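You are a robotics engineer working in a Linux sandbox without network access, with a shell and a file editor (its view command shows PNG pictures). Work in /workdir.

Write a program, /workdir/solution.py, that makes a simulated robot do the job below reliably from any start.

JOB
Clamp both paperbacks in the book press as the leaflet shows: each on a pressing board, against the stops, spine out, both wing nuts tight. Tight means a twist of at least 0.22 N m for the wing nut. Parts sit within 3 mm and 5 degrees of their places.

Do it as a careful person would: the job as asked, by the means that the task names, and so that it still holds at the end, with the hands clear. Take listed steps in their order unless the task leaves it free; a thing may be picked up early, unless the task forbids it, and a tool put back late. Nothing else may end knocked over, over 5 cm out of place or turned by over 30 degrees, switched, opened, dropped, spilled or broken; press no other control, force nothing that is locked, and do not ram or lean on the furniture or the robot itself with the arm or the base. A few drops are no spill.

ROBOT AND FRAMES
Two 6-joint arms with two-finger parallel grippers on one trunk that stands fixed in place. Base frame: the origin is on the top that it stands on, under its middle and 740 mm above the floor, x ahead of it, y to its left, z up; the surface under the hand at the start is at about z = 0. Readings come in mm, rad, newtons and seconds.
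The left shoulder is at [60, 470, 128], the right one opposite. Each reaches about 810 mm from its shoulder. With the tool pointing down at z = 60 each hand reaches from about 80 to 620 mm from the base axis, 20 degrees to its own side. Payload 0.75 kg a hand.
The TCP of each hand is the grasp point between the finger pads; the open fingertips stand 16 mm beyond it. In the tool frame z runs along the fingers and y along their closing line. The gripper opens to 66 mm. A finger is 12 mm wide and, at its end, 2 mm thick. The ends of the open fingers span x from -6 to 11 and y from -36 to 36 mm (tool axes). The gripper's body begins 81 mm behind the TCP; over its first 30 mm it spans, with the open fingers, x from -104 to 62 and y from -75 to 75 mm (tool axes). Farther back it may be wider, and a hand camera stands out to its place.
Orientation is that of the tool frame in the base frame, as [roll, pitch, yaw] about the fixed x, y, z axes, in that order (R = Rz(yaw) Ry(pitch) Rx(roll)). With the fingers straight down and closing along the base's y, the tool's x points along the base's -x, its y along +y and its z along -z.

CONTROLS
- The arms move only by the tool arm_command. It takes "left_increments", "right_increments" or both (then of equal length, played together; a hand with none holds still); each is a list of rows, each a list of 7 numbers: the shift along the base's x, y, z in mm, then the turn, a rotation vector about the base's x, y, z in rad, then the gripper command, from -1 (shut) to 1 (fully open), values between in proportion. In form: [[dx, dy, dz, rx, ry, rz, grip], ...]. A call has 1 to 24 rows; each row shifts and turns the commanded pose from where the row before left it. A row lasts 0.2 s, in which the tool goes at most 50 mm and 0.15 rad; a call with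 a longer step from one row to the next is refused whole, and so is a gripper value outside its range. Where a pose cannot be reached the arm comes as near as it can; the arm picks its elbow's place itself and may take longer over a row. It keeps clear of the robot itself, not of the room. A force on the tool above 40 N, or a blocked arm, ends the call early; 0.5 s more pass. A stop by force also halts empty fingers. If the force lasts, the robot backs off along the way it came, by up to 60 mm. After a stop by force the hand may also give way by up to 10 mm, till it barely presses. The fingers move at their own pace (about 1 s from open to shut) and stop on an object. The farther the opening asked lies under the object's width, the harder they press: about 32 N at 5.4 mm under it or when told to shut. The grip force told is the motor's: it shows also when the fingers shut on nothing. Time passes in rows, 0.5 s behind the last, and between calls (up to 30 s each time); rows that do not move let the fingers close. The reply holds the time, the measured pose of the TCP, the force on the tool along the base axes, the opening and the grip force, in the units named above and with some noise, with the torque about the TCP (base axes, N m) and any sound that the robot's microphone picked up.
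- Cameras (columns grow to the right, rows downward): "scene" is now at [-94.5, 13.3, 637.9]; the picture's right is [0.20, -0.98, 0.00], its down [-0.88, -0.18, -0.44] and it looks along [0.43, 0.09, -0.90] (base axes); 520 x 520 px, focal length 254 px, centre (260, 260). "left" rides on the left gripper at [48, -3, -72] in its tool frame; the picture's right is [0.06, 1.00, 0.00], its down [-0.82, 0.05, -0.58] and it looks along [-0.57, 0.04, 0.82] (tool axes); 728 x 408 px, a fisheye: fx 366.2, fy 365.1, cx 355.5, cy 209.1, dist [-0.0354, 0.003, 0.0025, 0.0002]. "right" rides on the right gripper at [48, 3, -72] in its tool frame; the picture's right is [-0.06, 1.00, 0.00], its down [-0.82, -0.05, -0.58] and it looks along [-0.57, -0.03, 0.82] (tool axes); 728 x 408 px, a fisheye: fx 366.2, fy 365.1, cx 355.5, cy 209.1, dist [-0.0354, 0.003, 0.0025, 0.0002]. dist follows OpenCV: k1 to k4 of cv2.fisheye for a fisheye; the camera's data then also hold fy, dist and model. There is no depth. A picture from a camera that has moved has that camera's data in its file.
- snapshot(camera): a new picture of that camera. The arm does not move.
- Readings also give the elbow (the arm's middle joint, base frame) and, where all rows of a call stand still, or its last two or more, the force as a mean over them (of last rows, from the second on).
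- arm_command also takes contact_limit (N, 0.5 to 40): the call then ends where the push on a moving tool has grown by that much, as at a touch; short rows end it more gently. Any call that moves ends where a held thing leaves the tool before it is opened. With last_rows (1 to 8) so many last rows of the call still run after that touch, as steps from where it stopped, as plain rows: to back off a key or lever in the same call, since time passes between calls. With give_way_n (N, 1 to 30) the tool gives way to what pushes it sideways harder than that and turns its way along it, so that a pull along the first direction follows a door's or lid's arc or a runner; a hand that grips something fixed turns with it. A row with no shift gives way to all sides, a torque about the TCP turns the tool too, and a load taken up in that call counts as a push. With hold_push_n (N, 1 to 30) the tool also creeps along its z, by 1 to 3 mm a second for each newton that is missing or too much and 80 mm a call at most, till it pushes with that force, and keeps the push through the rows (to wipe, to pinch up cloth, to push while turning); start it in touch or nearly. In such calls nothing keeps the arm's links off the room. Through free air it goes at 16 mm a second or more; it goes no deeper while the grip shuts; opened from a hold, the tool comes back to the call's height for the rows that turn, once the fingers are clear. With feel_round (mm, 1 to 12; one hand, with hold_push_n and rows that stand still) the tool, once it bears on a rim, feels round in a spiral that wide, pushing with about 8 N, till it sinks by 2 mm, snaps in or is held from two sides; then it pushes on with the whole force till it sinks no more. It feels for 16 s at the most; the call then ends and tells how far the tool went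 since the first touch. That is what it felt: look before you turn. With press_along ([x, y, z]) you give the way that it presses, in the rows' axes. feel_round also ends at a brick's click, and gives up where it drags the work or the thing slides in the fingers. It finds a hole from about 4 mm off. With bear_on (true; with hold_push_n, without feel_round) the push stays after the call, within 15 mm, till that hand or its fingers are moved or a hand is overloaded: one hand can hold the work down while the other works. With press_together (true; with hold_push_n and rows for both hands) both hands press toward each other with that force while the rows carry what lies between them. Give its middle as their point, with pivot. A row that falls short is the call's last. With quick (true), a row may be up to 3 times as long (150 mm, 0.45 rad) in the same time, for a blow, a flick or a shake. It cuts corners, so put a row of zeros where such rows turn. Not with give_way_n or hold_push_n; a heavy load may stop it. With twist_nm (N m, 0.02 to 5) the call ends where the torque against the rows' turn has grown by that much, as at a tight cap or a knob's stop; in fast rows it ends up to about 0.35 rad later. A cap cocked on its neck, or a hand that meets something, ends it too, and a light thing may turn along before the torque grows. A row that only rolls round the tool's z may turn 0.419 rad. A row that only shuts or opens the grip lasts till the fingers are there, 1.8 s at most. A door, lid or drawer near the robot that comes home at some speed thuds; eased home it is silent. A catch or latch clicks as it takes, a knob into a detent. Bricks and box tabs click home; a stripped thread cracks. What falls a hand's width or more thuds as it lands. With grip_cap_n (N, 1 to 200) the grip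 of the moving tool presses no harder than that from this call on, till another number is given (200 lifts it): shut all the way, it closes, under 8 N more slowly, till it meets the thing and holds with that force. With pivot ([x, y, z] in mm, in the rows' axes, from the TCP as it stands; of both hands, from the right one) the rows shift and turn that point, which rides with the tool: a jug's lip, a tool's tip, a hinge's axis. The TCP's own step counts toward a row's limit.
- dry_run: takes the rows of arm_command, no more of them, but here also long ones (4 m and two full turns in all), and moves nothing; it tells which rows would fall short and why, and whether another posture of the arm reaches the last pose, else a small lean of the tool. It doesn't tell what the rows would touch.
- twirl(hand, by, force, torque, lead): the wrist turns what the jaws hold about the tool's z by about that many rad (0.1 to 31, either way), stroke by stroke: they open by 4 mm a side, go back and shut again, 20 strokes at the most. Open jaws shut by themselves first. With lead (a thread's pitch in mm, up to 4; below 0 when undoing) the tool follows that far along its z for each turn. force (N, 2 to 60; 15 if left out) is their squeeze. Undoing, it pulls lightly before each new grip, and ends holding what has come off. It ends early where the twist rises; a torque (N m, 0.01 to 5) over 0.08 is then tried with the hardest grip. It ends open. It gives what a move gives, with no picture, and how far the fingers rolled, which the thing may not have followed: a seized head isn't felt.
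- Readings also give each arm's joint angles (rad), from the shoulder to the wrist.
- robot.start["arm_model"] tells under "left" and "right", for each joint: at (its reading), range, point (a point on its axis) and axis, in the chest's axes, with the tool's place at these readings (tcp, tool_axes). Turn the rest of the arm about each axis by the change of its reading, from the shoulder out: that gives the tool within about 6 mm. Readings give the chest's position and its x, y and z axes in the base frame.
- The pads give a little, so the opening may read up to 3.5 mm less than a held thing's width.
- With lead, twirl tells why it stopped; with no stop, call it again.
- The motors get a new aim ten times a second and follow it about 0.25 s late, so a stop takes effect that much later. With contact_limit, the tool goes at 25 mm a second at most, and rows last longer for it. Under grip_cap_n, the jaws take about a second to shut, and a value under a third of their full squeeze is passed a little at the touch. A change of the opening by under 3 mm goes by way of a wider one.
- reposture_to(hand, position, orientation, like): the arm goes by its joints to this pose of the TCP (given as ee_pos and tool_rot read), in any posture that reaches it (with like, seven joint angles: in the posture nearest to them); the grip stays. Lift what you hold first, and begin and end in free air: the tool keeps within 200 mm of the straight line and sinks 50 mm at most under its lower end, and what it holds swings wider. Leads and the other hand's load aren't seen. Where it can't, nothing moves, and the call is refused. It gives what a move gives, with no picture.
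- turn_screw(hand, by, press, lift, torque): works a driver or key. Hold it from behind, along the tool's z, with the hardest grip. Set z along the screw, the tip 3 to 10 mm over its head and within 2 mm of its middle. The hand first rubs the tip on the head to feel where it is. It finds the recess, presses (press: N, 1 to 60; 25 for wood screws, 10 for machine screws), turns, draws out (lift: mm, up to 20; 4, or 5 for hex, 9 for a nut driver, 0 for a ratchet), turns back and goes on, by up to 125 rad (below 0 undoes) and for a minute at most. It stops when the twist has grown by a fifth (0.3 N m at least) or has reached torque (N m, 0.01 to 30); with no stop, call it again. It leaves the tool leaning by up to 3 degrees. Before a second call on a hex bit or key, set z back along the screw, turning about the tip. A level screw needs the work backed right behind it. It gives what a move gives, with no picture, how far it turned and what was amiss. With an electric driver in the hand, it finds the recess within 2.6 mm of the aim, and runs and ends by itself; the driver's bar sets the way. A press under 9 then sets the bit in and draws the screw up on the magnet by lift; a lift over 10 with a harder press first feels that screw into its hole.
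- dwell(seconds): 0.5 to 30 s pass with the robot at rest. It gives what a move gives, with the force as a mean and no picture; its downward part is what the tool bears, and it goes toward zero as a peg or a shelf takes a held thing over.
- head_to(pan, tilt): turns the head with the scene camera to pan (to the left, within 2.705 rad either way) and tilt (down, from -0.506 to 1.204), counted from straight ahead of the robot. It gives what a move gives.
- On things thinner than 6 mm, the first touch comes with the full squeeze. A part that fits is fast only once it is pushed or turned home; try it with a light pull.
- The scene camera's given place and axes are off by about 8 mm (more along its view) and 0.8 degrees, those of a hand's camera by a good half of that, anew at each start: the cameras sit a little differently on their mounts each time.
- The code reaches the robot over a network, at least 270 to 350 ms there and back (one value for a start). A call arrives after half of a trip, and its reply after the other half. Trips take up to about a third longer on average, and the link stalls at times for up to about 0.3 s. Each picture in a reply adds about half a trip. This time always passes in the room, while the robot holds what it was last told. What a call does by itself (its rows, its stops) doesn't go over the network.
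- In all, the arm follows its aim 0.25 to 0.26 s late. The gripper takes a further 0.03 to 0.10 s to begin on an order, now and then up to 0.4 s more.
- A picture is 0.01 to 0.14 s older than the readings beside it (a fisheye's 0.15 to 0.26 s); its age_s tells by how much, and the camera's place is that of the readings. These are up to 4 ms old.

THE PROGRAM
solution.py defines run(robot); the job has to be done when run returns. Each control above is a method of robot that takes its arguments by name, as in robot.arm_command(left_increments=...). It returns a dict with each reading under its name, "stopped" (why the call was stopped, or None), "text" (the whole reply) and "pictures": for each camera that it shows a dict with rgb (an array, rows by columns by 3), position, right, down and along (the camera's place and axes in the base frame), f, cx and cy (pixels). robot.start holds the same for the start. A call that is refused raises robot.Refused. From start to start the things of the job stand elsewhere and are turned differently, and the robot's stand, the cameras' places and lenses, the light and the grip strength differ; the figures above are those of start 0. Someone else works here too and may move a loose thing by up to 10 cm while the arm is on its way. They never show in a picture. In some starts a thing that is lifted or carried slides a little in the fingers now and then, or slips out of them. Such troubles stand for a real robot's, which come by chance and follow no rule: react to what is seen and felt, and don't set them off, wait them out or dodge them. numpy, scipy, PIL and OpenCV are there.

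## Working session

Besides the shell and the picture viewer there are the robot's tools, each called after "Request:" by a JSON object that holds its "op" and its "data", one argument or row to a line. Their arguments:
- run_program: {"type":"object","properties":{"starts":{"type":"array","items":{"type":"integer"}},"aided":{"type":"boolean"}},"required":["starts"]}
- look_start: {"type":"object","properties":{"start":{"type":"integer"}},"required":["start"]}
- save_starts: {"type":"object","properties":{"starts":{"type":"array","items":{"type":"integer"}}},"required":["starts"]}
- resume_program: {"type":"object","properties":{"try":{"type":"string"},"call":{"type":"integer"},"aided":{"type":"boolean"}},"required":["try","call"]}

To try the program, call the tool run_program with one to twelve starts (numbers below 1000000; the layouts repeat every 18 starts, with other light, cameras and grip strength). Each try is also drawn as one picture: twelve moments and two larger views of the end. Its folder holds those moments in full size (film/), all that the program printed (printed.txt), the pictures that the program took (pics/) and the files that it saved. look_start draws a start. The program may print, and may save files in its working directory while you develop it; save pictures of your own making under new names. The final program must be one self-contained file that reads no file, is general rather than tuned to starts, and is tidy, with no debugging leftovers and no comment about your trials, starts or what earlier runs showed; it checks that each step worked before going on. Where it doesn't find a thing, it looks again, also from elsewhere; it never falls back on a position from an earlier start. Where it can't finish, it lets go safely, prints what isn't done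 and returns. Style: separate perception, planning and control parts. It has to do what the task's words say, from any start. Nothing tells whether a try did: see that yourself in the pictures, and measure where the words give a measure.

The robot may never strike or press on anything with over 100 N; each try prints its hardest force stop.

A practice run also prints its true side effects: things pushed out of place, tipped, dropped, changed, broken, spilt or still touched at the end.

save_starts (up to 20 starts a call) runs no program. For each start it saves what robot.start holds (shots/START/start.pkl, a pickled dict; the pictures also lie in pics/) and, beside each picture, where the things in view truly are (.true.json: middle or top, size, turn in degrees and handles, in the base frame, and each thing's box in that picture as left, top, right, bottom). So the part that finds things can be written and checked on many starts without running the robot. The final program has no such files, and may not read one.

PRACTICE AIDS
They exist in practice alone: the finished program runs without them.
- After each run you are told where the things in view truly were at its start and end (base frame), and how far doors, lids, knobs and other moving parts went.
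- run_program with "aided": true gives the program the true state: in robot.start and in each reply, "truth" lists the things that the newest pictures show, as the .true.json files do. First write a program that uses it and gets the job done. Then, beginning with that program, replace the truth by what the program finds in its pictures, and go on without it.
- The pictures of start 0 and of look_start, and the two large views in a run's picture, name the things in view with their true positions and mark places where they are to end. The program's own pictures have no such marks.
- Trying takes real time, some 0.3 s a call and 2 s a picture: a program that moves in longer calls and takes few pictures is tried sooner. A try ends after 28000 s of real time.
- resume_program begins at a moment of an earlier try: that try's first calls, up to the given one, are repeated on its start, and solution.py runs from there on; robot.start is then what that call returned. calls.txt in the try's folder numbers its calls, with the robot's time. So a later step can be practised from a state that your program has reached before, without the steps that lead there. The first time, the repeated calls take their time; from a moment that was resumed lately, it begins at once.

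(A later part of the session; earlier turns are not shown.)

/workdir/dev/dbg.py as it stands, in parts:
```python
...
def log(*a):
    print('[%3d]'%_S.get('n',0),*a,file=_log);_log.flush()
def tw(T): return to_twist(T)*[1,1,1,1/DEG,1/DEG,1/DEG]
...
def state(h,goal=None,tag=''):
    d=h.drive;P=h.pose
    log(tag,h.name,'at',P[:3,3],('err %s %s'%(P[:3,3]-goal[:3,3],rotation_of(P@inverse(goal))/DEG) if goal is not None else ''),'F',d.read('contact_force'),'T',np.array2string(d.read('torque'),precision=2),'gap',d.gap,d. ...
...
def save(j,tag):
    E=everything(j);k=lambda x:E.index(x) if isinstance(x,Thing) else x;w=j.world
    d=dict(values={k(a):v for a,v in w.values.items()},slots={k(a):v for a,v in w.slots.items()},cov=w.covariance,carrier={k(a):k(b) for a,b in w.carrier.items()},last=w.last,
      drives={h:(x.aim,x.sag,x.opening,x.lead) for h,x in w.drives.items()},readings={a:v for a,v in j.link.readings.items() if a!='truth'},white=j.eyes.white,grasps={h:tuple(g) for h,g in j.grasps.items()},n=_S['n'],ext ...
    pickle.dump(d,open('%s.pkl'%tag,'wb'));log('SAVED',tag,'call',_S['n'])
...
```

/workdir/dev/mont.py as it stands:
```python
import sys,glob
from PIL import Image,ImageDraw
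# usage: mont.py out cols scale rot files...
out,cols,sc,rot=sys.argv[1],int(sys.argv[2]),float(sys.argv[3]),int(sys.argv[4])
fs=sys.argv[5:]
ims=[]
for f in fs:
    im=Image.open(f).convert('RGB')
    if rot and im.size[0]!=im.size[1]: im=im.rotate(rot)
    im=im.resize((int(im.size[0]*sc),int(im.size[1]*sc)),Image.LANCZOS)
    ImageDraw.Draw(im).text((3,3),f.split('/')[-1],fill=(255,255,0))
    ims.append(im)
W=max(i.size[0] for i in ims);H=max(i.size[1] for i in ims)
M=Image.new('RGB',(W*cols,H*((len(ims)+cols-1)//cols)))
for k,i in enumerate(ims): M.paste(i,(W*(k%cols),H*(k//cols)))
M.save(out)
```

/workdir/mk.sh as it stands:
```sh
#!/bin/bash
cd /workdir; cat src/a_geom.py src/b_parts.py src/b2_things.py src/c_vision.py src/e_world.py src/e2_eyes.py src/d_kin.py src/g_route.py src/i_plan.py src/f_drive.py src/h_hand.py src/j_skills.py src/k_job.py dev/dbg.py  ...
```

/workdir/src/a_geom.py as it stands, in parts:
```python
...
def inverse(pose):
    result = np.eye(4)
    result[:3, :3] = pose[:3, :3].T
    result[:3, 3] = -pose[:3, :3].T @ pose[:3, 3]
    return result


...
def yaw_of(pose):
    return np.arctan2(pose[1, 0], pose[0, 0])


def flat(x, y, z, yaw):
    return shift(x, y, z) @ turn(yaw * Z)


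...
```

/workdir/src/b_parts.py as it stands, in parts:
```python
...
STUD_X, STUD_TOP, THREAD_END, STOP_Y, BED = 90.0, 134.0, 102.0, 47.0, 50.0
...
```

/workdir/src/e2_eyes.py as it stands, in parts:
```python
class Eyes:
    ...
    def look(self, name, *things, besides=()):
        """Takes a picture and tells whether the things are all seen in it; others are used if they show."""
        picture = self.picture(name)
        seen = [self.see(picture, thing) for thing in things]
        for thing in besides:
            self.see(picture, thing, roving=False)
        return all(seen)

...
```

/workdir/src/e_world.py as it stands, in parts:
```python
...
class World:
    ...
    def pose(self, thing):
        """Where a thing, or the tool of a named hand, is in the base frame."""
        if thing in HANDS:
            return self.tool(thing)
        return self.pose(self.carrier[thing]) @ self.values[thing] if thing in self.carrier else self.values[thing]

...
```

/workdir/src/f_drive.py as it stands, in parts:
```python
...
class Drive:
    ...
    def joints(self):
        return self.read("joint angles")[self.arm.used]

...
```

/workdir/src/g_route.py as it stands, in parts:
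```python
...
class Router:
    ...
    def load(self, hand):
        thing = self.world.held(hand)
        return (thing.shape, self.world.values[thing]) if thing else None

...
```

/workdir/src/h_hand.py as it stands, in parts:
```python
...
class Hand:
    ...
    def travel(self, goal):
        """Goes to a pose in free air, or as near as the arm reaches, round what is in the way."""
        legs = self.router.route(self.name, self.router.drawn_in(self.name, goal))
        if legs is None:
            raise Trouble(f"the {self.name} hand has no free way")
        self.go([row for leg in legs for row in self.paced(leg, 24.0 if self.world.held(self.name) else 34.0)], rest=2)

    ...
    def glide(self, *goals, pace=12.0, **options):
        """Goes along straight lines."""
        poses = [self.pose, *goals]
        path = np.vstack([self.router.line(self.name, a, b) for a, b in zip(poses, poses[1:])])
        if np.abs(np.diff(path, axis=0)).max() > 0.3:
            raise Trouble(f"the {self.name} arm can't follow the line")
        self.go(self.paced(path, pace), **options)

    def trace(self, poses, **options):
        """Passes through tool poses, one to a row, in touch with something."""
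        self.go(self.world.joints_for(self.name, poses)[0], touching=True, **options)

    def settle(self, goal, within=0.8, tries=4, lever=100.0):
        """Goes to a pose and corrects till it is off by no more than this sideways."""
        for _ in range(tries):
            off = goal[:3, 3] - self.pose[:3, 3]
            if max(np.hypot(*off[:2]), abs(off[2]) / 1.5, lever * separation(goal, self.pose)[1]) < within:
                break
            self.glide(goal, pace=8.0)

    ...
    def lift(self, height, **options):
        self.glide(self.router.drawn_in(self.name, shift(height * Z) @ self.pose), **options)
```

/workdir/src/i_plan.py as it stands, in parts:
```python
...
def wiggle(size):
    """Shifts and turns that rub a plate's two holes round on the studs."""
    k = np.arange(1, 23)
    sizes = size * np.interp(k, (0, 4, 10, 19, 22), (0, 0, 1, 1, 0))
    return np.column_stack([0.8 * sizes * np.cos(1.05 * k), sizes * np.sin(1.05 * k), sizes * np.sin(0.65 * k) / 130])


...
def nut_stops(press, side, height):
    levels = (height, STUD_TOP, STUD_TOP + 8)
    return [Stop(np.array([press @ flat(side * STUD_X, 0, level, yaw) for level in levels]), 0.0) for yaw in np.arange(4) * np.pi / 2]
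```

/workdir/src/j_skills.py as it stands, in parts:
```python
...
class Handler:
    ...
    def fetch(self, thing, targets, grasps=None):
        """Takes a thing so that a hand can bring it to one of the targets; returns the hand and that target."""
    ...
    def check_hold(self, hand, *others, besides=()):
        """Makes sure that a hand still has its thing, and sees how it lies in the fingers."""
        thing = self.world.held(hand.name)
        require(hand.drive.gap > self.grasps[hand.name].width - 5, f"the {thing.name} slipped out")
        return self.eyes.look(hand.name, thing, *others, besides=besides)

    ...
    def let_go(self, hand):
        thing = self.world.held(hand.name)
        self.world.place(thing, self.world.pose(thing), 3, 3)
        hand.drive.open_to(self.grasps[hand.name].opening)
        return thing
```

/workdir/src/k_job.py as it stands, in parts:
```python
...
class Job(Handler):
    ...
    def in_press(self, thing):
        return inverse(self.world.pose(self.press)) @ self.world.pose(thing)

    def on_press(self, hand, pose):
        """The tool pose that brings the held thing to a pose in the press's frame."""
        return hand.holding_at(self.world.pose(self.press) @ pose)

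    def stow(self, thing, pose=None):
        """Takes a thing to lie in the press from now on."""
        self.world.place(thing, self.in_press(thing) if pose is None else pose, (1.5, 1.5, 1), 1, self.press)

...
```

```bash
cd /workdir && echo == 1; tail -62 runs/017_start1/log.txt | head -42 | grep -vE "FAIL" | cut -c1-200; echo == 7;  awk '/SAVED book1/{f=1} f' runs/017_start7/log.txt | cut -c1-210; echo == 15; awk '/SAVED book1/{f=1} f' runs/017_start15/log.txt | cut -c1-210|head -20; grep -E "laid|after push" runs/017_start*/log.txt
```

```text
== 1
[145] lower 79 left at [125.6  97.3  95.6] err [-0.8  0.2  1.9] [-0.5 -0.2 -0.2] F [-0.3 -2.   4.9] T [0.41 0.05 0.04] gap 39.5 32.8
[145] holes [80.9 81.9] [-0.7 -0.4 81.4 -0.5 -0.3 -0.2]
[147]  see left pressing board OK (85 0.92 0.70) chi 1 d [ 0.   0.  -0.2 -0.   0.   0. ] at [213.   78.2  84.8] yaw -13.2 up [-0.2  0.1 57.3] held [ -0.9  -0.  -11.5   0.    7.3  -0.1]
[147]  see left press OK (178 0.87 0.56) chi 4 d [ 0.2  0.1 -1.   0.1  0.4 -0. ] at [214.6  77.   66.7] yaw -12.9 up [-0.1  0.  57.3] 
[147] rub 80 left at [124.8  98.8  95.2] err [-1.5  1.6  0.6] [-0.2 -0.2 -0.3] F [-1.8  0.5  0.1] T [ 0.15 -0.05  0.02] gap 39.5 32.6
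[147] holes [80.5 81.1] [-1.8  0.7 80.8 -0.1 -0.2 -0.3] [0. 0. 0.]
[149]  see left pressing board OK (82 0.83 0.71) chi 1 d [-0.   0.1  0.2  0.  -0.1  0. ] at [213.3  77.2  85.5] yaw -13.4 up [-0.2  0.3 57.3] held [ -0.9  -0.  -11.5   0.    7.3  -0.1]
[149]  see left press OK (179 0.85 0.53) chi 5 d [ 0.6 -0.4 -0.5 -0.   0.4  0.1] at [214.6  77.   66.7] yaw -12.9 up [-0.1  0.  57.3] 
[149] rub 79 left at [125.   98.6  95.4] err [-1.3  1.5  1.5] [-0.3 -0.2 -0.6] F [-1.4  0.8 -2.7] T [-0.19 -0.12 -0.05] gap 39.5 32.8
[149] holes [80.7 81.4] [-1.6  0.1 81.  -0.2 -0.2 -0.6] [0. 0. 0.]
[151]  see left pressing board OK (77 0.88 0.66) chi 17 d [ 0.   0.2  0.7  0.  -0.4  0.1] at [213.1  77.7  85.8] yaw -13.4 up [-0.3  0.3 57.3] held [ -0.9  -0.  -11.4   0.    7.2  -0. ]
[151]  see left press OK (179 0.83 0.50) chi 4 d [ 0.2 -0.1 -0.2  0.   0.4  0. ] at [214.6  77.   66.7] yaw -12.9 up [-0.1  0.  57.3] 
[151] rub 79 left at [125.   98.7  95.3] err [-1.3  1.6  1.2] [-0.3 -0.3 -0.5] F [ -0.2 -11.1   4.9] T [ 0.51 -0.08  0.01] gap 39.5 32.8
[151] holes [80.6 81.7] [-1.6  0.4 81.1 -0.3 -0.3 -0.5] [0. 0. 0.]
[153]  see left pressing board OK (76 0.86 0.67) chi 22 d [-0.   0.2  0.8  0.  -0.4  0.1] at [213.3  78.1  85.3] yaw -13.3 up [-0.3  0.2 57.3] held [ -0.9   0.  -11.3   0.    7.2  -0. ]
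[153]  see left press OK (178 0.85 0.51) chi 2 d [ 0.4 -0.  -0.3  0.1  0.2 -0.1] at [214.6  77.   66.7] yaw -12.9 up [-0.1  0.  57.3] 
[153] rub 80 left at [125.   98.8  95.1] err [-1.3  1.7  0.7] [-0.2 -0.2 -0.4] F [-0.2 -7.6  0. ] T [ 0.2  -0.03 -0.02] gap 39.5 32.9
[153] holes [80.4 81.1] [-1.6  0.8 80.7 -0.2 -0.2 -0.4] [0. 0. 0.]
[155]  see left pressing board OK (76 0.80 0.71) chi 31 d [-0.   0.2  1.   0.1 -0.5  0.1] at [213.   77.8  86.6] yaw -13.4 up [-0.7  0.3 57.3] held [ -0.7   0.2 -10.3   0.4   6.7   0. ]
[155]  see left press OK (177 0.85 0.49) chi 3 d [ 0.2  0.2 -0.3 -0.   0.3  0.2] at [214.6  77.   66.7] yaw -12.9 up [-0.1  0.  57.3] 
[155] rub 79 left at [125.   98.8  95.2] err [-1.5  1.6  1.7] [-0.3 -0.7 -0.6] F [-0.4 -9.8  3.1] T [ 0.58 -0.11  0.02] gap 39.5 32.4
[155] holes [80.8 83.1] [-1.6  0.3 81.9 -0.1 -0.7 -0.6] [0. 0. 0.]
[157]  see left pressing board OK (70 0.93 0.68) chi 23 d [-0.   0.1  0.9  0.1 -0.7  0.1] at [212.8  78.   86.3] yaw -13.3 up [-0.6  0.2 57.3] held [-0.6  0.2 -9.8  0.4  6.3  0. ]
[157]  see left press OK (150 0.86 0.53) chi 1 d [ 0.1 -0.2  0.4 -0.  -0.1 -0. ] at [214.6  77.   66.7] yaw -12.9 up [-0.1  0.  57.3] 
[157] rub 81 left at [124.8  98.9  95.2] err [-1.7  1.8 -0.4] [-0.2 -0.4 -0.4] F [-0.3 -9.6 -1.4] T [ 0.15 -0.05  0.01] gap 39.5 32.4
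[157] holes [80.6 82. ] [-2.   0.8 81.3 -0.1 -0.4 -0.4] [0. 0. 0.]
[159]  see left pressing board OK (68 0.81 0.66) chi 38 d [-0.   0.2  1.3  0.  -0.7  0.1] at [212.7  78.6  86.4] yaw -13.2 up [-1.1  0.4 57.3] held [-0.4  0.4 -8.5  0.5  5.5  0.1]
[159]  see left press OK (150 0.85 0.54) chi 3 d [-0.5  0.2 -0.2  0.  -0.1 -0.1] at [214.6  77.   66.7] yaw -12.9 up [-0.1  0.  57.3] 
== 7
[233] SAVED book1 call 233
[233] PLAN platen places 0 0.0s None
[236]  see scene press OK (380 0.91 0.38) chi 0 d [-0.2  0.1 -0.3 -0.  -0.2 -0.1] at [239.2  78.4  67.2] yaw -20.5 up [-0.5 -0.  57.3] 
[236]  see scene platen OK (319 0.96 0.87) chi 0 d [ 0.1  0.5  0.9 -0.1 -0.2  0.1] at [ 272.1 -170.3   42. ] yaw 89.6 up [-1.7  1.6 57.2] 
[236]  see scene wing nut OK (152 0.94 0.52) chi 0 d [ 0.1 -0.  -0.  -0.6  1.2 -2. ] at [ 379.3 -269.1   17.1] yaw 91.1 up [-1.4  0.7 57.3] 
[236]  see scene wing nut OK (150 0.91 0.43) chi 0 d [-3.8 -1.5 -4.2 -0.9 -1.1 -0.3] at [ 424.  -261.5   14.3] yaw 130.5 up [ 1.4 -2.6 57.2] 
[236] PLAN platen places 160 0.1s ('right', 'grasp', [3], 'via', array([100., -90.,   0.,   0.,   0.,  60.]))
[239]  see right platen OK (145 0.92 0.93) chi 4 d [ 1.2  3.7  3.9  0.  -1.   0.6] at [ 269.4 -169.5   45.9] yaw 90.2 up [-1.7  0.7 57.3] 
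[241]  see right platen OK (135 0.87 0.94) chi 2 d [ 0.2  1.  -0.3  0.3 -0.2  0. ] at [ 269.1 -169.4   45.9] yaw 90.2 up [-1.5  0.5 57.3] 
[243]  see right platen OK (133 0.84 0.89) chi 1 d [ 0.4  0.4  0.4 -0.1 -0.1 -0.1] at [ 269.  -169.3   46.1] yaw 90.2 up [-1.5  0.5 57.3] 
[248]  see right platen OK (88 0.85 0.59) chi 1 d [-0.7  0.8 -0.1 -0.4 -0.5  0. ] at [ 267.3 -171.6   78.6] yaw 90.7 up [-1.4  0.9 57.3] held [-0.   0.5  0.7 -0.7 -0.5  0.1]
[251]  see right platen OK (90 0.86 0.56) chi 1 d [-0.  -0.  -0.   0.2 -0.   0. ] at [102.2 -87.6  65.9] yaw 59.7 up [-0.3 -0.8 57.3] held [-0.   0.5  0.7 -0.6 -0.5  0.1]
[258]  see right platen OK (133 0.88 0.97) chi 1 d [-0.5 -0.5  0.7 -0.3  0.2  0.4] at [101.1 -89.   21.2] yaw 60.4 up [-0.2  0.3 57.3] 
[258] PLAN platen places 0 0.0s ('left', 'grasp', [4], 'final', array([238.7,  78.6, 105.7,   0.1,  -0.4, -20.6]))
[263]  see left platen OK (146 0.93 0.98) chi 8 d [ 2.  -1.9 -0.4 -1.  -0.5 -0.2] at [101.9 -88.7  21.1] yaw 60.2 up [-0.6  0.4 57.3] 
[265]  see left platen OK (133 0.87 0.98) chi 4 d [ 0.9 -1.1  0.1  0.3 -0.   0. ] at [102.2 -88.7  21.2] yaw 60.2 up [-0.6  0.3 57.3] 
[267]  see left platen OK (128 0.88 0.95) chi 17 d [ 0.3  0.  -0.4  1.1 -0.1  0.1] at [102.2 -88.6  21.1] yaw 60.3 up [-0.4  0.2 57.3] 
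[273]  see left platen OK (83 0.84 0.93) chi 0 d [ 0.4 -0.4 -0.4  0.4  0.6  0.4] at [102.9 -83.   38. ] yaw 60.6 up [ 0.6 -2.  57.3] held [ 0.3 -0.3  4.2  0.4  0.7  0.1]
[274]  see scene press OK (380 0.77 0.35) chi 0 d [-0.2  0.1 -0.2  0.  -0.2 -0.1] at [238.8  78.4  67.2] yaw -20.6 up [-0.5 -0.  57.3] 
[277]  see left platen OK (81 0.86 0.87) chi 1 d [ 0.3 -0.  -0.2  0.1  0.1 -0. ] at [213.    6.3 183.9] yaw -20.7 up [-0.8  0.4 57.3] held [ 0.4 -0.3  4.1  0.5  0.7  0.1]
[277]  see left press OK (26 0.92 0.85) chi 1 d [ 0.6 -0.7 -0.8 -0.2 -0.  -0. ] at [238.8  78.4  67.2] yaw -20.6 up [-0.5 -0.  57.3] 
[277]  see left pressing board FAIL (0 0.00 0.00) chi 0 d [-0.  0. -0.  0.  0.  0.] at [239.1  77.   55.6] yaw -20.7 up [-0.7 -0.3 57.3] 
[277]  see left green paperback FAIL (0 0.00 0.00) chi 0 d [0. 0. 0. 0. 0. 0.] at [235.5  73.3  69. ] yaw -20.7 up [-0.6 -0.4 57.3] 
[277]  see left pressing board FAIL (0 0.00 0.00) chi 0 d [-0. -0.  0.  0.  0.  0.] at [239.   77.2  84.9] yaw -20.3 up [-0.5 -0.5 57.3] 
[277]  see left pink paperback OK (21 1.00 0.83) chi 5 d [ 0.1  0.9  0.3  0.2 -0.  -0.1] at [235.5  72.3  97.3] yaw -20.7 up [-0.3 -0.3 57.3] 
[279]  see left platen OK (83 0.84 0.73) chi 0 d [-0.1 -0.  -0.1  0.1 -0.1  0. ] at [264.4 147.4 185.2] yaw -20.4 up [-0.8  0.7 57.3] held [ 0.4 -0.3  4.1  0.5  0.7  0.1]
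[279]  see left press FAIL (0 0.00 0.00) chi 0 d [ 0. -0.  0.  0.  0.  0.] at [238.8  78.4  67.2] yaw -20.6 up [-0.5 -0.  57.3] 
[279]  see left pressing board FAIL (0 0.00 0.00) chi 0 d [ 0.  0. -0.  0.  0.  0.] at [239.1  77.   55.6] yaw -20.7 up [-0.7 -0.3 57.3] 
[279]  see left green paperback FAIL (0 0.00 0.00) chi 0 d [0. 0. 0. 0. 0. 0.] at [235.5  73.3  69. ] yaw -20.7 up [-0.6 -0.4 57.3] 
[279]  see left pressing board FAIL (0 0.00 0.00) chi 0 d [-0. -0. -0.  0.  0.  0.] at [239.   77.2  84.9] yaw -20.3 up [-0.5 -0.5 57.3] 
[279]  see left pink paperback OK (20 1.00 0.50) chi 2 d [-0.  -1.1  1.  -0.2 -0.1 -0.1] at [235.5  72.2  97.5] yaw -20.7 up [-0.4 -0.3 57.3] 
[281]  see left platen OK (83 0.82 0.88) chi 0 d [ 0.  -0.  -0.1  0.  -0.   0. ] at [237.5  82.4 171.9] yaw -20.2 up [-0.6  0.2 57.3] held [ 0.4 -0.3  4.1  0.5  0.7  0.1]
[281]  see left press FAIL (0 0.00 0.00) chi 0 d [-0. -0.  0.  0.  0.  0.] at [238.8  78.4  67.2] yaw -20.6 up [-0.5 -0.  57.3] 
[281]  see left pressing board FAIL (0 0.00 0.00) chi 0 d [ 0. -0.  0.  0.  0.  0.] at [239.1  77.   55.6] yaw -20.7 up [-0.7 -0.3 57.3] 
[281]  see left green paperback FAIL (0 0.00 0.00) chi 0 d [0. 0. 0. 0. 0. 0.] at [235.5  73.3  69. ] yaw -20.7 up [-0.6 -0.4 57.3] 
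[281]  see left pressing board FAIL (0 0.00 0.00) chi 0 d [-0.  0.  0.  0.  0.  0.] at [239.1  77.2  84.9] yaw -20.3 up [-0.5 -0.5 57.3] 
[281]  see left pink paperback FAIL (0 0.00 0.00) chi 0 d [0. 0. 0. 0. 0. 0.] at [235.5  72.2  97.5] yaw -20.7 up [-0.4 -0.3 57.3] 
[287]  see left platen OK (82 0.89 0.94) chi 1 d [ 0.1  0.  -0.   0.1  0.1  0.1] at [237.2  79.1 154.1] yaw -20.5 up [-0.3 -0.3 57.3] held [ 0.4 -0.2  4.1  0.5  0.7  0.1]
[287]  see left press FAIL (0 0.00 0.00) chi 0 d [ 0.  0. -0. -0.  0.  0.] at [238.8  78.4  67.2] yaw -20.6 up [-0.5 -0.  57.3] 
[287]  see left pressing board FAIL (0 0.00 0.00) chi 0 d [ 0.  0. -0. -0.  0.  0.] at [239.1  77.   55.6] yaw -20.7 up [-0.7 -0.3 57.3] 
[287]  see left green paperback FAIL (0 0.00 0.00) chi 0 d [ 0.  0.  0. -0.  0.  0.] at [235.5  73.3  69. ] yaw -20.7 up [-0.6 -0.4 57.3] 
[287]  see left pressing board FAIL (0 0.00 0.00) chi 0 d [ 0.  0. -0. -0.  0. -0.] at [239.1  77.2  84.9] yaw -20.3 up [-0.5 -0.5 57.3] 
[287]  see left pink paperback FAIL (0 0.00 0.00) chi 0 d [0. 0. 0. 0. 0. 0.] at [235.5  72.2  97.5] yaw -20.7 up [-0.4 -0.3 57.3] 
[287] rub 133 left at [236.6  79.8 165. ] err [-0.8  0.7 -0.6] [0.3 0.2 0.1] F [-5.5 10.8 -6. ] T [-0.28 -0.07  0.01] gap 21.6 28.5
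[287] holes [132.8 131.9] [ -1.2   0.5 132.4   0.2   0.3   0.1] [0. 0. 0.]
[289]  see left platen OK (82 0.85 0.96) chi 1 d [ 0.1  0.  -0.   0.   0.   0.1] at [237.5  79.6 148.9] yaw -20.5 up [-0.4 -0.3 57.3] held [ 0.4 -0.2  4.1  0.5  0.7  0.1]
[289]  see left press FAIL (0 0.00 0.00) chi 0 d [-0.  0.  0. -0.  0.  0.] at [238.8  78.4  67.2] yaw -20.6 up [-0.5 -0.  57.3] 
[289]  see left pressing board FAIL (0 0.00 0.00) chi 0 d [ 0.  0. -0.  0.  0.  0.] at [239.1  77.   55.6] yaw -20.7 up [-0.7 -0.3 57.3] 
[289]  see left green paperback FAIL (0 0.00 0.00) chi 0 d [0. 0. 0. 0. 0. 0.] at [235.5  73.3  69. ] yaw -20.7 up [-0.6 -0.4 57.3] 
[289]  see left pressing board FAIL (0 0.00 0.00) chi 0 d [ 0.  0. -0.  0.  0.  0.] at [239.1  77.2  84.9] yaw -20.3 up [-0.5 -0.5 57.3] 
[289]  see left pink paperback FAIL (0 0.00 0.00) chi 0 d [0. 0. 0. 0. 0. 0.] at [235.5  72.2  97.5] yaw -20.7 up [-0.4 -0.3 57.3] 
[289] rub 129 left at [236.8  80.3 159.9] err [-0.6  1.2 -1.8] [0.3 0.1 0.1] F [-3.7  6.6 -4.2] T [-0.35 -0.08  0.05] gap 21.6 28.0
[289] holes [127.5 126.9] [ -1.1   1.  127.2   0.2   0.2   0.1] [0. 0. 0.]
[291]  see left platen OK (77 0.84 0.87) chi 0 d [-0.   0.   0.  -0.   0.   0.1] at [237.7  79.1 131.2] yaw -20.7 up [-0.6  0.2 57.3] held [ 0.4 -0.2  4.1  0.5  0.7  0.1]
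[291]  see left press OK (59 0.85 0.93) chi 0 d [ 0.2 -0.  -0.  -0.  -0.   0.1] at [238.8  78.4  67.2] yaw -20.6 up [-0.5 -0.  57.3] 
[291]  see left pressing board FAIL (0 0.00 0.00) chi 0 d [ 0. -0. -0.  0.  0.  0.] at [239.1  77.   55.6] yaw -20.7 up [-0.7 -0.3 57.3] 
[291]  see left green paperback FAIL (0 0.00 0.00) chi 0 d [0. 0. 0. 0. 0. 0.] at [235.5  73.3  69. ] yaw -20.7 up [-0.6 -0.4 57.3] 
[291]  see left pressing board FAIL (0 0.00 0.00) chi 0 d [ 0. -0. -0.  0.  0.  0.] at [239.1  77.2  84.9] yaw -20.3 up [-0.5 -0.5 57.3] 
[291]  see left pink paperback FAIL (10 1.00 0.85) chi 1 d [ 0.   0.4 -0.3  0.1 -0.   0. ] at [235.5  72.2  97.5] yaw -20.8 up [-0.4 -0.3 57.3] 
[291] lower 105 left at [236.9  80.  142.2] err [-0.7  0.9  4.5] [-0.2 -0.1 -0.2] F [ 1.2 -4.6  4.4] T [ 0.34  0.1  -0.02] gap 21.6 28.2
[291] holes [109.2 109.8] [ -0.8   0.5 109.5  -0.2  -0.2  -0.1]
[293]  see left platen OK (77 0.88 0.86) chi 0 d [-0.1  0.   0.   0.   0.   0.1] at [237.1  79.2 131. ] yaw -20.7 up [-0.5  0.2 57.3] held [ 0.4 -0.2  4.1  0.5  0.7  0.1]
[293]  see left press OK (50 0.86 0.89) chi 3 d [-0.  -0.2  0.6  0.1 -0.1  0. ] at [238.8  78.4  67.2] yaw -20.6 up [-0.5 -0.  57.3] 
[293]  see left pressing board FAIL (0 0.00 0.00) chi 0 d [-0. -0. -0.  0.  0.  0.] at [239.1  77.   55.6] yaw -20.7 up [-0.7 -0.3 57.3] 
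[293]  see left green paperback FAIL (0 0.00 0.00) chi 0 d [0. 0. 0. 0. 0. 0.] at [235.5  73.3  69. ] yaw -20.7 up [-0.6 -0.4 57.3] 
[293]  see left pressing board FAIL (0 0.00 0.00) chi 0 d [-0. -0. -0.  0.  0.  0.] at [239.1  77.2  84.9] yaw -20.3 up [-0.5 -0.5 57.3] 
[293]  see left pink paperback FAIL (10 1.00 0.82) chi 0 d [ 0.   0.2 -0.1  0.  -0.  -0. ] at [235.5  72.2  97.4] yaw -20.8 up [-0.4 -0.3 57.3] 
[293] lower 105 left at [236.5  80.2 141.4] err [-1.1  1.1  3.8] [-0.2  0.  -0.1] F [ 2.4 -6.1  4.2] T [0.3  0.12 0.02] gap 21.6 28.4
[293] holes [108.7 108.9] [ -1.3   0.5 108.8  -0.2  -0.1  -0.1]
[295]  see left platen OK (76 0.82 0.85) chi 1 d [-0.   0.   0.   0.2  0.1  0.1] at [237.5  79.7 128. ] yaw -20.6 up [-0.5 -0.1 57.3] held [ 0.4 -0.2  4.1  0.5  0.7  0.1]
[295]  see left press OK (37 0.78 0.82) chi 0 d [ 0.   0.1  0.1 -0.1 -0.  -0. ] at [238.8  78.4  67.2] yaw -20.6 up [-0.5 -0.  57.3] 
[295]  see left pressing board FAIL (0 0.00 0.00) chi 0 d [ 0.  0. -0. -0.  0.  0.] at [239.1  77.   55.6] yaw -20.7 up [-0.7 -0.3 57.3] 
[295]  see left green paperback FAIL (0 0.00 0.00) chi 0 d [0. 0. 0. 0. 0. 0.] at [235.5  73.3  69. ] yaw -20.7 up [-0.6 -0.4 57.3] 
[295]  see left pressing board FAIL (0 0.00 0.00) chi 0 d [-0. -0.  0.  0.  0.  0.] at [239.1  77.2  84.9] yaw -20.3 up [-0.5 -0.5 57.3] 
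[295]  see left pink paperback FAIL (10 1.00 0.80) chi 1 d [ 0.   0.4 -0.3  0.1 -0.1 -0.1] at [235.5  72.2  97.4] yaw -20.8 up [-0.4 -0.3 57.3] 
[295] rub 107 left at [236.7  80.4 138.9] err [-0.9  1.3 -0.7] [ 0. -0.  0.] F [-2.6  3.5 -2.6] T [-0.36 -0.1   0.03] gap 21.6 28.3
[295] holes [106.2 106.2] [ -1.3   0.9 106.2   0.    0.    0. ] [0. 0. 0.]
[299]  see left platen OK (135 0.85 0.85) chi 2 d [-0.9  0.9  0.  -1.1  0.1 -0.1] at [237.9  79.3 126.7] yaw -20.6 up [-0.   0.8 57.3] 
[299]  see left press OK (94 0.74 0.68) chi 12 d [ 0.6  0.1 -0.7  1.  -0.2  0.3] at [238.8  78.3  67.2] yaw -20.6 up [-0.5 -0.  57.3] 
[299]  see left pressing board FAIL (0 0.00 0.00) chi 0 d [ 0. -0.  0. -0.  0. -0.] at [239.1  76.9  55.6] yaw -20.7 up [-0.7 -0.3 57.3] 
[299]  see left green paperback FAIL (0 0.00 0.00) chi 0 d [0. 0. 0. 0. 0. 0.] at [235.6  73.2  69. ] yaw -20.7 up [-0.6 -0.4 57.3] 
[299]  see left pressing board FAIL (0 0.00 0.00) chi 0 d [ 0. -0.  0.  0.  0.  0.] at [239.1  77.1  84.9] yaw -20.3 up [-0.5 -0.5 57.3] 
[299]  see left pink paperback FAIL (14 1.00 0.75) chi 1 d [-0.3 -0.4  0.1  0.1  0.  -0.2] at [235.5  72.1  97.5] yaw -20.8 up [-0.4 -0.3 57.3] 
[299] seated [ -1.1   0.6 105.6  -1.5   0.3  -0.2]
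[299] SAVED platen call 299
[299] left off [-1.  -0.9  0.1  1.4  1.1  3.6] sd [0.1 0.1 0.2 0.1 0.1 0.2] mount [ 3.1  2.7  2.5  0.2 -0.1  0.5] slack [ 0.1  0.9 -0.   0.4  0.2  0.2]
[299] right off [-0.6 -0.9  0.5  2.8 -0.9 -2.3] sd [0.1 0.1 0.2 0.1 0.1 0.2] mount [ 2.  -0.9 -5.9 -0.5 -0.1  0.4] slack [-0. -0.  0.  0. -0.  0.]
[299] scene [-4.1  5.7 -4.8 -0.1 -1.  -0.5]
== 15
[230] SAVED book1 call 230
[230] PLAN platen places 0 0.2s None
[233]  see scene press OK (408 0.94 0.71) chi 0 d [ 0.2 -0.  -0.1  0.1  0.2  0. ] at [230.2 105.8  66.4] yaw 27.7 up [ 0.   0.1 57.3] 
[233]  see scene platen OK (38 1.00 0.90) chi 0 d [-2.6 -0.4  2.1  0.8 -0.4  0.1] at [234.8 130.   32.7] yaw 27.4 up [-2.3 -1.7 57.2] 
[233]  see scene wing nut OK (152 0.96 0.72) chi 0 d [-0.1  0.8 -2.1  0.6 -0.6  0.2] at [ 353.8 -204.9   19.8] yaw 65.8 up [ 45.3 -20.5 -28.4] 
[233]  see scene wing nut OK (149 0.90 0.46) chi 1 d [-3.4  4.5 -6.  -0.4  0.2 -1.1] at [ 483.4 -201.4   14.7] yaw -147.5 up [ 0.2  1.5 57.3] 
[233] PLAN platen places 244 0.4s None
[233] Traceback (most recent call last):
  File "solution.py", line 1857, in run
    j.fit_plate(j.platen,level);save(j,'platen');calib(j.world)
    ~~~~~~~~~~~^^^^^^^^^^^^^^^^
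  File "solution.py", line 1642, in fit_plate
    hand, seat = self.fetch(plate, lambda: plate_stops(self.world.pose(self.press), height))
                 ~~~~~~~~~~^^^^^^^^^^^^^^^^^^^^^^^^^^^^^^^^^^^^^^^^^^^^^^^^^^^^^^^^^^^^^^^^^
  File "solution.py", line 1548, in fetch
    require(leg, f"no hand can bring the {thing.name} to its place")
    ~~~~~~~^^^^^^^^^^^^^^^^^^^^^^^^^^^^^^^^^^^^^^^^^^^^^^^^^^^^^^^^^
  File "solution.py", line 1455, in require
    raise Trouble(complaint)
<run_path>.Trouble: no hand can bring the platen to its place
runs/017_start1/log.txt:[106] laid [  1.1 -15.2  -0.4   0.1   0.5  -0.4]
runs/017_start1/log.txt:[112] after push [ 0.9 -0.4  0.3]
runs/017_start15/log.txt:[109] laid [  2.1 -17.   -0.6   0.4   0.5  -0.8]
runs/017_start15/log.txt:[117] after push [ 1.8 -0.5 -0.4]
runs/017_start15/log.txt:[129] after push [ 0.2 -0.2 -0.2]
runs/017_start15/log.txt:[139] after push [ 1.3 -0.3 -0.3]
runs/017_start15/log.txt:[222] laid [  1.  -16.9   0.1   0.7   0.9   1.3]
runs/017_start15/log.txt:[230] after push [ 0.3 -2.8  0.4]
runs/017_start7/log.txt:[106] laid [ 1.8 -9.1 -0.7  0.1  0.2  0.5]
runs/017_start7/log.txt:[113] after push [ 1.8 -0.2  0.3]
runs/017_start7/log.txt:[125] after push [-1.6 -0.5  0.2]
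runs/017_start7/log.txt:[135] after push [-1.9 -0.  -0. ]
runs/017_start7/log.txt:[143] after push [-1.4 -0.2 -0.1]
runs/017_start7/log.txt:[150] after push [-1.3 -0.1 -0.1]
runs/017_start7/log.txt:[226] laid [ -1.2 -16.7   0.9   0.2   0.5   0.9]
runs/017_start7/log.txt:[233] after push [-0.7 -1.8 -0. ]
```

```bash
cd /workdir && head -12 runs/017_start15/log.txt | cut -c1-200; cat > dev/y1.py <<'E'
import traceback
def run(robot):
    j=load(robot,'/workdir/runs/017_start7/platen.pkl');w=j.world
    try:
        nut=j.nuts[0];side=1
        hand,seat=j.fetch(nut,lambda:nut_stops(w.pose(j.press),side,121),nut.grasps[:2])
        yaw=yaw_of(inverse(w.pose(j.press))@seat)
        goal=lambda level:j.on_press(hand,flat(side*STUD_X,0,level,yaw))
        hand.travel(goal(STUD_TOP+40));j.check_hold(hand,besides=[j.press,j.platen])
        hand.settle(goal(STUD_TOP+12),1.0);j.check_hold(hand,besides=[j.press,j.platen])
        hand.settle(goal(STUD_TOP+3),0.6);j.check_hold(hand,besides=[j.press,j.platen])
        state(hand,goal(STUD_TOP+3),'hover');log(tw(j.in_press(nut)),hand.drive.joints)
        save(j,'hover')
    except Exception:
        log(traceback.format_exc());print(traceback.format_exc()[-400:])
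E
./mk.sh dev/y1.py
```

```text
[ 10]  see left press OK (473 0.82 0.44) chi 2 d [-6.  -3.8 -2.3  1.1  2.3 -0.7] at [235.5 104.4  66.5] yaw 26.9 up [ 0.  -0.  57.3] 
[ 13]  see left press OK (455 0.87 0.66) chi 1 d [ 1.   7.1 -1.1  0.   0.  -0.3] at [234.6 107.7  66.5] yaw 28.4 up [ 0.1  0.  57.3] 
[ 16]  see left press OK (358 0.87 0.78) chi 0 d [-0.6  0.3  0.  -0.   0.2 -0. ] at [234.7 107.8  66.5] yaw 28.4 up [ 0.1  0.  57.3] 
[ 19]  see left press OK (340 0.87 0.47) chi 2 d [-0.6 -0.7  0.   0.  -0.  -0.3] at [234.6 107.7  66.5] yaw 28.3 up [ 0.1  0.  57.3] 
[ 22]  see right press OK (497 0.85 0.74) chi 1 d [-12.2  -1.6  -3.8  -0.3   1.4   1. ] at [233.1 106.2  66.5] yaw 28.1 up [ 0.1  0.  57.3] 
[ 25]  see right press OK (419 0.89 0.75) chi 3 d [ 2.5 -2.9  0.3 -0.1 -0.8  0.1] at [230.5 104.9  66.5] yaw 27.6 up [ 0.1  0.  57.3] 
[ 28]  see right press OK (369 0.92 0.80) chi 1 d [-0.2  1.3 -0.2 -0.1  0.  -0.1] at [230.2 105.1  66.5] yaw 27.6 up [ 0.1  0.  57.3] 
[ 30]  see right press OK (373 0.93 0.79) chi 1 d [-0.3 -0.2 -0.2 -0.1  0.  -0.1] at [230.2 105.2  66.5] yaw 27.6 up [ 0.1  0.  57.3] 
[ 30] left off [ 0.8  0.3  0.1 -2.4 -0.6  2. ] sd [0.3 0.3 0.4 0.2 0.3 0.3] mount [-2.9  2.1 -5.6  0.4 -0.2 -0.1] slack [ 0. -0.  0.  0.  0. -0.]
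[ 30] right off [ 0.4  0.2 -0.6 -0.8 -0.6  2. ] sd [0.2 0.4 0.8 0.2 0.4 0.4] mount [ 3.2 -1.8 -2.9  0.2  0.3 -0.3] slack [ 0.5 -0.5 -0.1  0.  -0.  -0.1]
[ 30] scene [-0.7  0.   4.6 -0.3  0.1 -0.1]
[ 30] SAVED cal call 30
```

Request:
{"op": "resume_program", "data": {
  "try": "017_start7",
  "call": 299
}}

```text
start 7: the program ran to its end; ended at 883 s after 48 calls; force stops 0; side effects: press nut is still touched; picture: runs/018_start7/film.png
truly, at the start (base frame, mm): press base middle [238.0, 77.0, 67.0], turned -21.0 degrees; pressing board middle [277.0, 488.0, 27.0], turned -127.0 degrees; green paperback middle [410.0, -85.0, 61.0], turned -90.0 degrees; pressing board middle [371.0, 416.0, 27.0], turned -127.0 degrees; pink paperback middle [410.0, -140.0, 61.0], turned -90.0 degrees; press platen middle [267.0, -170.0, 43.0], turned -90.0 degrees; wing nut middle [373.0, -268.0, 20.0], turned 86.0 degrees; wing nut middle [418.0, -261.0, 20.0], turned -51.0 degrees; press parts holder middle [355.0, -170.0, 15.0], turned -90.0 degrees; book press leaflet middle [600.0, 180.0, 133.0], turned -89.0 degrees; board rest middle [324.0, 452.0, 11.0], turned -127.0 degrees
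truly, at the end (base frame, mm): press base middle [238.0, 77.0, 67.0], turned -21.0 degrees; pressing board middle [237.0, 76.0, 55.0], turned -21.0 degrees; green paperback middle [234.0, 73.0, 69.0], turned -101.0 degrees; pressing board middle [238.0, 78.0, 83.0], turned 159.0 degrees; pink paperback middle [236.0, 71.0, 96.0], turned -60.0 degrees; press platen middle [237.0, 79.0, 126.0], turned 159.0 degrees; wing nut middle [323.0, 45.0, 149.0], turned -111.0 degrees; wing nut middle [418.0, -261.0, 20.0], turned -51.0 degrees; press parts holder middle [355.0, -170.0, 15.0], turned -90.0 degrees; book press leaflet middle [600.0, 180.0, 133.0], turned -89.0 degrees; board rest middle [324.0, 452.0, 11.0], turned -127.0 degrees
```

```bash
cd /workdir && cut -c1-210 runs/018_start7/log.txt; tail -2 runs/018_start7/calls.txt; python dev/mont.py /tmp/m.png 2 1 0 $(ls runs/018_start7/ov_*left.jpg | tail -4)
```

```text
[  0] left joint diff [ 0.  0. -2.  0.  2. -2.]
[  0] right joint diff [ 1.  5. -2.  0.  4. -2.]
[299] PLAN wing nut places 0 0.0s None
[302]  see scene press OK (327 0.91 0.58) chi 0 d [-0.   0.1 -0.  -0.1 -0.1  0. ] at [238.8  78.3  67.3] yaw -20.6 up [-0.5 -0.  57.3] 
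[302]  see scene wing nut OK (152 0.92 0.51) chi 0 d [-0.5 -1.1 -1.2 -0.6  0.5 -1. ] at [ 379.  -269.6   16.4] yaw 90.5 up [-1.7  1.  57.3] 
[302]  see scene wing nut OK (150 0.91 0.32) chi 0 d [-0.2  0.2 -0.7 -0.7 -0.3  0.3] at [ 422.4 -261.5   14.7] yaw 130.7 up [ 1.2 -3.  57.2] 
[302] PLAN wing nut places 3457 5.8s ('right', 'grasp', [0], 'via', array([130., -30.,   0.,   0.,   0., -60.]))
[305]  see right wing nut OK (150 0.94 0.41) chi 10 d [ 3.8  5.   5.6  0.9 -0.1 -3.8] at [ 374.4 -266.6   22.3] yaw 86.9 up [-1.   1.  57.3] 
[307]  see right wing nut OK (152 0.84 0.61) chi 1 d [ 0.6  0.2 -0.3 -0.  -0.5 -0.1] at [ 374.4 -266.5   22.2] yaw 86.9 up [-1.   0.7 57.3] 
[309]  see right wing nut OK (153 0.80 0.71) chi 2 d [-0.4  0.  -0.5 -0.2 -0.3 -0.2] at [ 374.5 -266.6   22. ] yaw 86.8 up [-1.1  0.5 57.3] 
[313]  see right wing nut OK (123 0.80 0.52) chi 0 d [ 0.2  0.2  0.2  0.1 -0.6 -0. ] at [ 373.1 -268.3   57.1] yaw 86.5 up [-0.4  0.2 57.3] held [ 0.2  0.6  0.1 -0.1 -0.2 -0.1]
[317]  see right wing nut OK (123 0.83 0.48) chi 1 d [-0.1  0.   0.2  0.1  0.1  0.2] at [132.7 -29.5  55.1] yaw -60.3 up [ 0.4 -0.  57.3] held [ 0.2  0.6  0.3 -0.1 -0.2 -0. ]
[322]  see right wing nut OK (152 0.87 0.42) chi 1 d [-0.8  0.6  0.9 -0.1 -0.2 -0.1] at [130.3 -29.7  11.2] yaw -60.1 up [-0.   0.2 57.3] 
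[322] PLAN wing nut places 0 0.1s ('left', 'grasp', [0], 'final', array([ 322.6,   46.7,  122.3,    0.5,   -0.3, -110.6]))
[328]  see left wing nut OK (150 0.94 0.39) chi 2 d [ 0.1  0.8 -1.5  0.4 -0.2  0.2] at [130.5 -29.5  11. ] yaw -60.1 up [-0.2  0.2 57.3] 
[330]  see left wing nut OK (157 0.89 0.40) chi 0 d [ 0.5 -0.2 -0.1  0.1 -0.1 -0. ] at [130.5 -29.6  10.9] yaw -60.1 up [-0.3  0.2 57.3] 
[332]  see left wing nut OK (153 0.82 0.36) chi 2 d [-0.7 -0.1 -0.7 -0.   0.1  0.1] at [130.5 -29.5  10.9] yaw -60.0 up [-0.2  0.1 57.3] 
[338]  see left wing nut OK (126 0.79 0.35) chi 0 d [-0.   0.7  0.6  0.4  0.3 -0. ] at [130.2 -29.1  43.7] yaw -60.1 up [-0.2 -1.  57.3] held [-0.   0.   0.4  0.2  0.2 -0.1]
[341]  see left wing nut OK (126 0.73 0.31) (126 0.73 0.31) chi 0 d [ 0.1 -0.1 -0.1 -0.1 -0.2  0. ] at [322.2  45.5 189.3] yaw -110.4 up [-0.7  0.1 57.3] held [ 0.1 -0.   0.3  0.2  0.  -0.1]
[341]  see left press OK (221 0.71 0.72) chi 3 d [-0.4 -0.4  1.3  0.2  0.1 -0.1] at [238.9  78.3  67.3] yaw -20.6 up [-0.5 -0.1 57.3] 
[341]  see left platen OK (208 0.85 0.67) chi 7 d [-0.1  0.2 -0.9  0.4 -0.7  0.1] at [237.8  79.8 126.8] yaw -20.8 up [-0.2  1.3 57.3] 
[345]  see left wing nut OK (126 0.68 0.26) (122 0.74 0.36) chi 0 d [ 0.1 -0.1 -0.1 -0.  -0.2  0.1] at [321.8  47.2 158.7] yaw -110.9 up [-0.3 -0.1 57.3] held [ 0.1 -0.   0.3  0.2 -0.1 -0. ]
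[345]  see left press OK (192 0.81 0.62) chi 2 d [ 0.5 -0.2  0.5 -0.1 -0.2 -0. ] at [238.9  78.3  67.3] yaw -20.6 up [-0.5 -0.1 57.3] 
[345]  see left platen OK (186 0.82 0.66) chi 4 d [-0.3  0.2  0.5  0.3 -0.   0.1] at [237.8  79.9 126.9] yaw -20.8 up [-0.2  1.2 57.3] 
[347]  see left wing nut OK (122 0.67 0.27) (122 0.73 0.35) chi 0 d [ 0.   0.1  0.1 -0.1 -0.2  0.1] at [322.2  46.7 150.2] yaw -110.3 up [-0.3  0.  57.3] held [ 0.1 -0.   0.3  0.1 -0.2  0. ]
[347]  see left press OK (122 0.89 0.58) chi 1 d [-0.4 -0.2  0.2 -0.  -0.2  0. ] at [238.9  78.3  67.3] yaw -20.6 up [-0.5 -0.1 57.3] 
[347]  see left platen OK (164 0.85 0.68) chi 2 d [-0.1  0.1  0.3  0.2  0.1  0.1] at [237.8  79.9 127. ] yaw -20.8 up [-0.2  1.1 57.3] 
[347] hover left at [322.6  46.6 161.5] err [ 0.2 -0.   0.4] [-0.   0.2  0.2] F [ 4.1 -5.5  7.3] T [0.27 0.26 0.  ] gap 41.7 27.8
[347] [ 90.1   0.  137.4  -0.2   0.1 -89.8] [ 1.   0.5  1.1 -0.   1.6 -2.5]
[347] SAVED hover call 347
346 882.5 s arm_command
347 882.9 s snapshot
```

View /tmp/m.png

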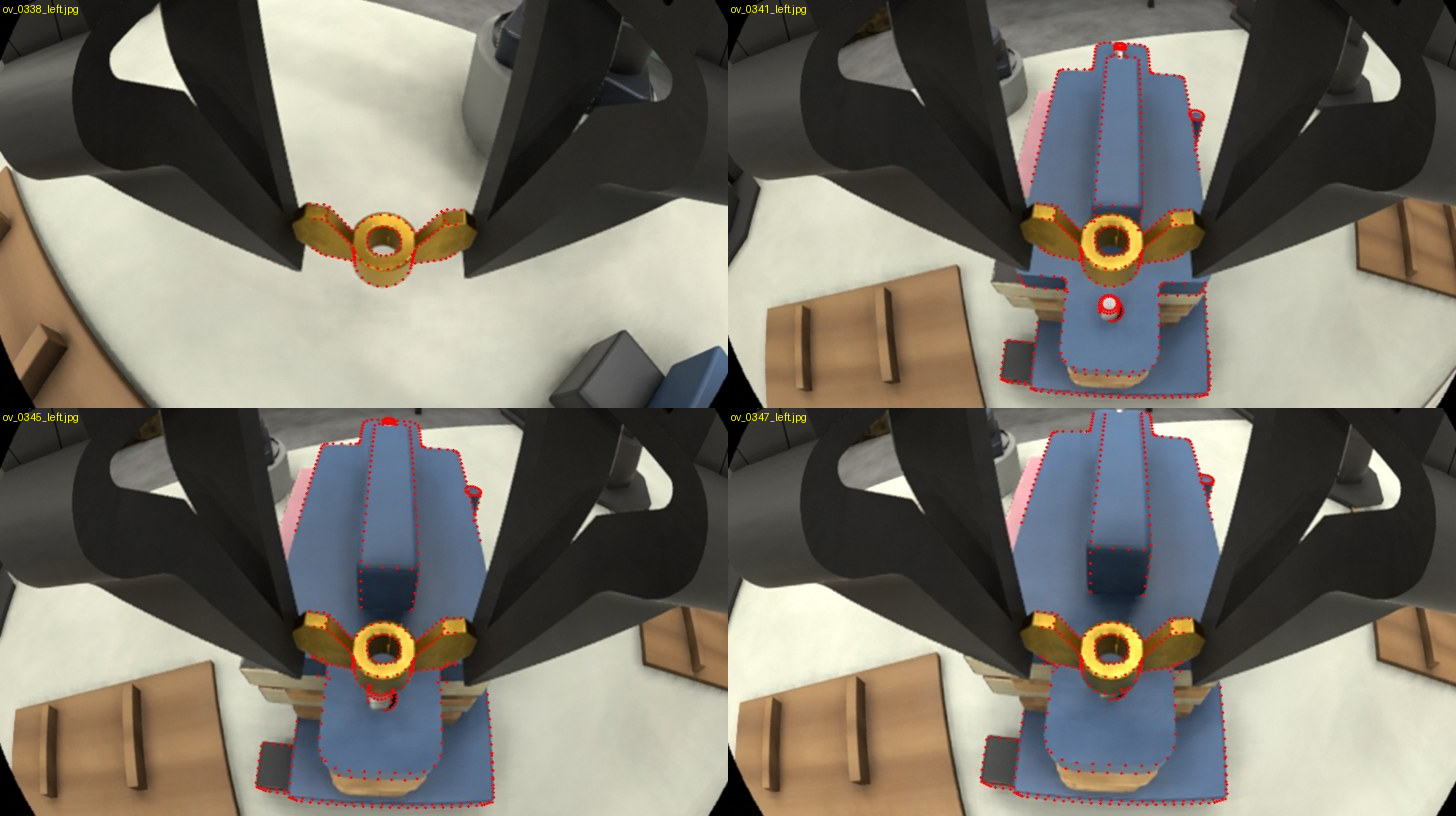

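```bash
cd /workdir && cat > dev/y2.py <<'E'
import traceback
def run(robot):
    j=load(robot,'/workdir/runs/018_start7/hover.pkl');w=j.world
    try:
        nut=j.nuts[0];side=1;hand=j.hands['left']
        yaw=yaw_of(j.in_press(nut))
        goal=lambda level,a=0,x=0,y=0:j.on_press(hand,flat(side*STUD_X+x,y,level,yaw+a))
        def rep(t):
            j.check_hold(hand,besides=[j.press,j.platen]);state(hand,None,t);log('   nut',tw(j.in_press(nut)),'j6 %.2f'%hand.drive.joints[5])
        hand.glide(goal(STUD_TOP+10));hand.glide(*[goal(STUD_TOP+10,a) for a in np.linspace(0,5.2,9)],pace=40);yaw+=5.2
        rep('turned')
        hand.settle(goal(STUD_TOP+3),0.6);rep('hover')
        hand.trace([goal(STUD_TOP-1,0,*p[:2]) for p in wiggle(1.0)],push=-5*Z);rep('rubbed')
        for k in range(3):
            hand.trace([goal(STUD_TOP-1,-a) for a in np.linspace(0,1.75,13)[1:]],push=-5*Z);yaw-=1.75;rep('turn')
        hand.glide(goal(j.in_press(nut)[2,3]),touching=True)
        pose=j.in_press(nut);j.let_go(hand);j.stow(nut,pose);hand.lift(25)
        j.eyes.look('left',nut,besides=[j.press,j.platen]);log('   nut',tw(j.in_press(nut)))
        save(j,'started')
    except Exception:
        log(traceback.format_exc());print(traceback.format_exc()[-400:])
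E
./mk.sh dev/y2.py
```

```text
(no output)
```

Request:
{"op": "resume_program", "data": {
  "try": "018_start7",
  "call": 347
}}

```text
start 7: the program ran to its end; ended at 934 s after 20 calls; force stops 0; side effects: none; picture: runs/019_start7/film.png
truly, at the start (base frame, mm): press base middle [238.0, 77.0, 67.0], turned -21.0 degrees; pressing board middle [277.0, 488.0, 27.0], turned -127.0 degrees; green paperback middle [410.0, -85.0, 61.0], turned -90.0 degrees; pressing board middle [371.0, 416.0, 27.0], turned -127.0 degrees; pink paperback middle [410.0, -140.0, 61.0], turned -90.0 degrees; press platen middle [267.0, -170.0, 43.0], turned -90.0 degrees; wing nut middle [373.0, -268.0, 20.0], turned 86.0 degrees; wing nut middle [418.0, -261.0, 20.0], turned -51.0 degrees; press parts holder middle [355.0, -170.0, 15.0], turned -90.0 degrees; book press leaflet middle [600.0, 180.0, 133.0], turned -89.0 degrees; board rest middle [324.0, 452.0, 11.0], turned -127.0 degrees
truly, at the end (base frame, mm): press base middle [238.0, 77.0, 67.0], turned -21.0 degrees; pressing board middle [238.0, 77.0, 55.0], turned -21.0 degrees; green paperback middle [234.0, 73.0, 69.0], turned -101.0 degrees; pressing board middle [239.0, 78.0, 83.0], turned 159.0 degrees; pink paperback middle [236.0, 71.0, 96.0], turned -60.0 degrees; press platen middle [238.0, 79.0, 126.0], turned 159.0 degrees; wing nut middle [322.0, 46.0, 139.0], turned -113.0 degrees; wing nut middle [418.0, -261.0, 20.0], turned -51.0 degrees; press parts holder middle [355.0, -170.0, 15.0], turned -90.0 degrees; book press leaflet middle [600.0, 180.0, 133.0], turned -89.0 degrees; board rest middle [324.0, 452.0, 11.0], turned -127.0 degrees
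```

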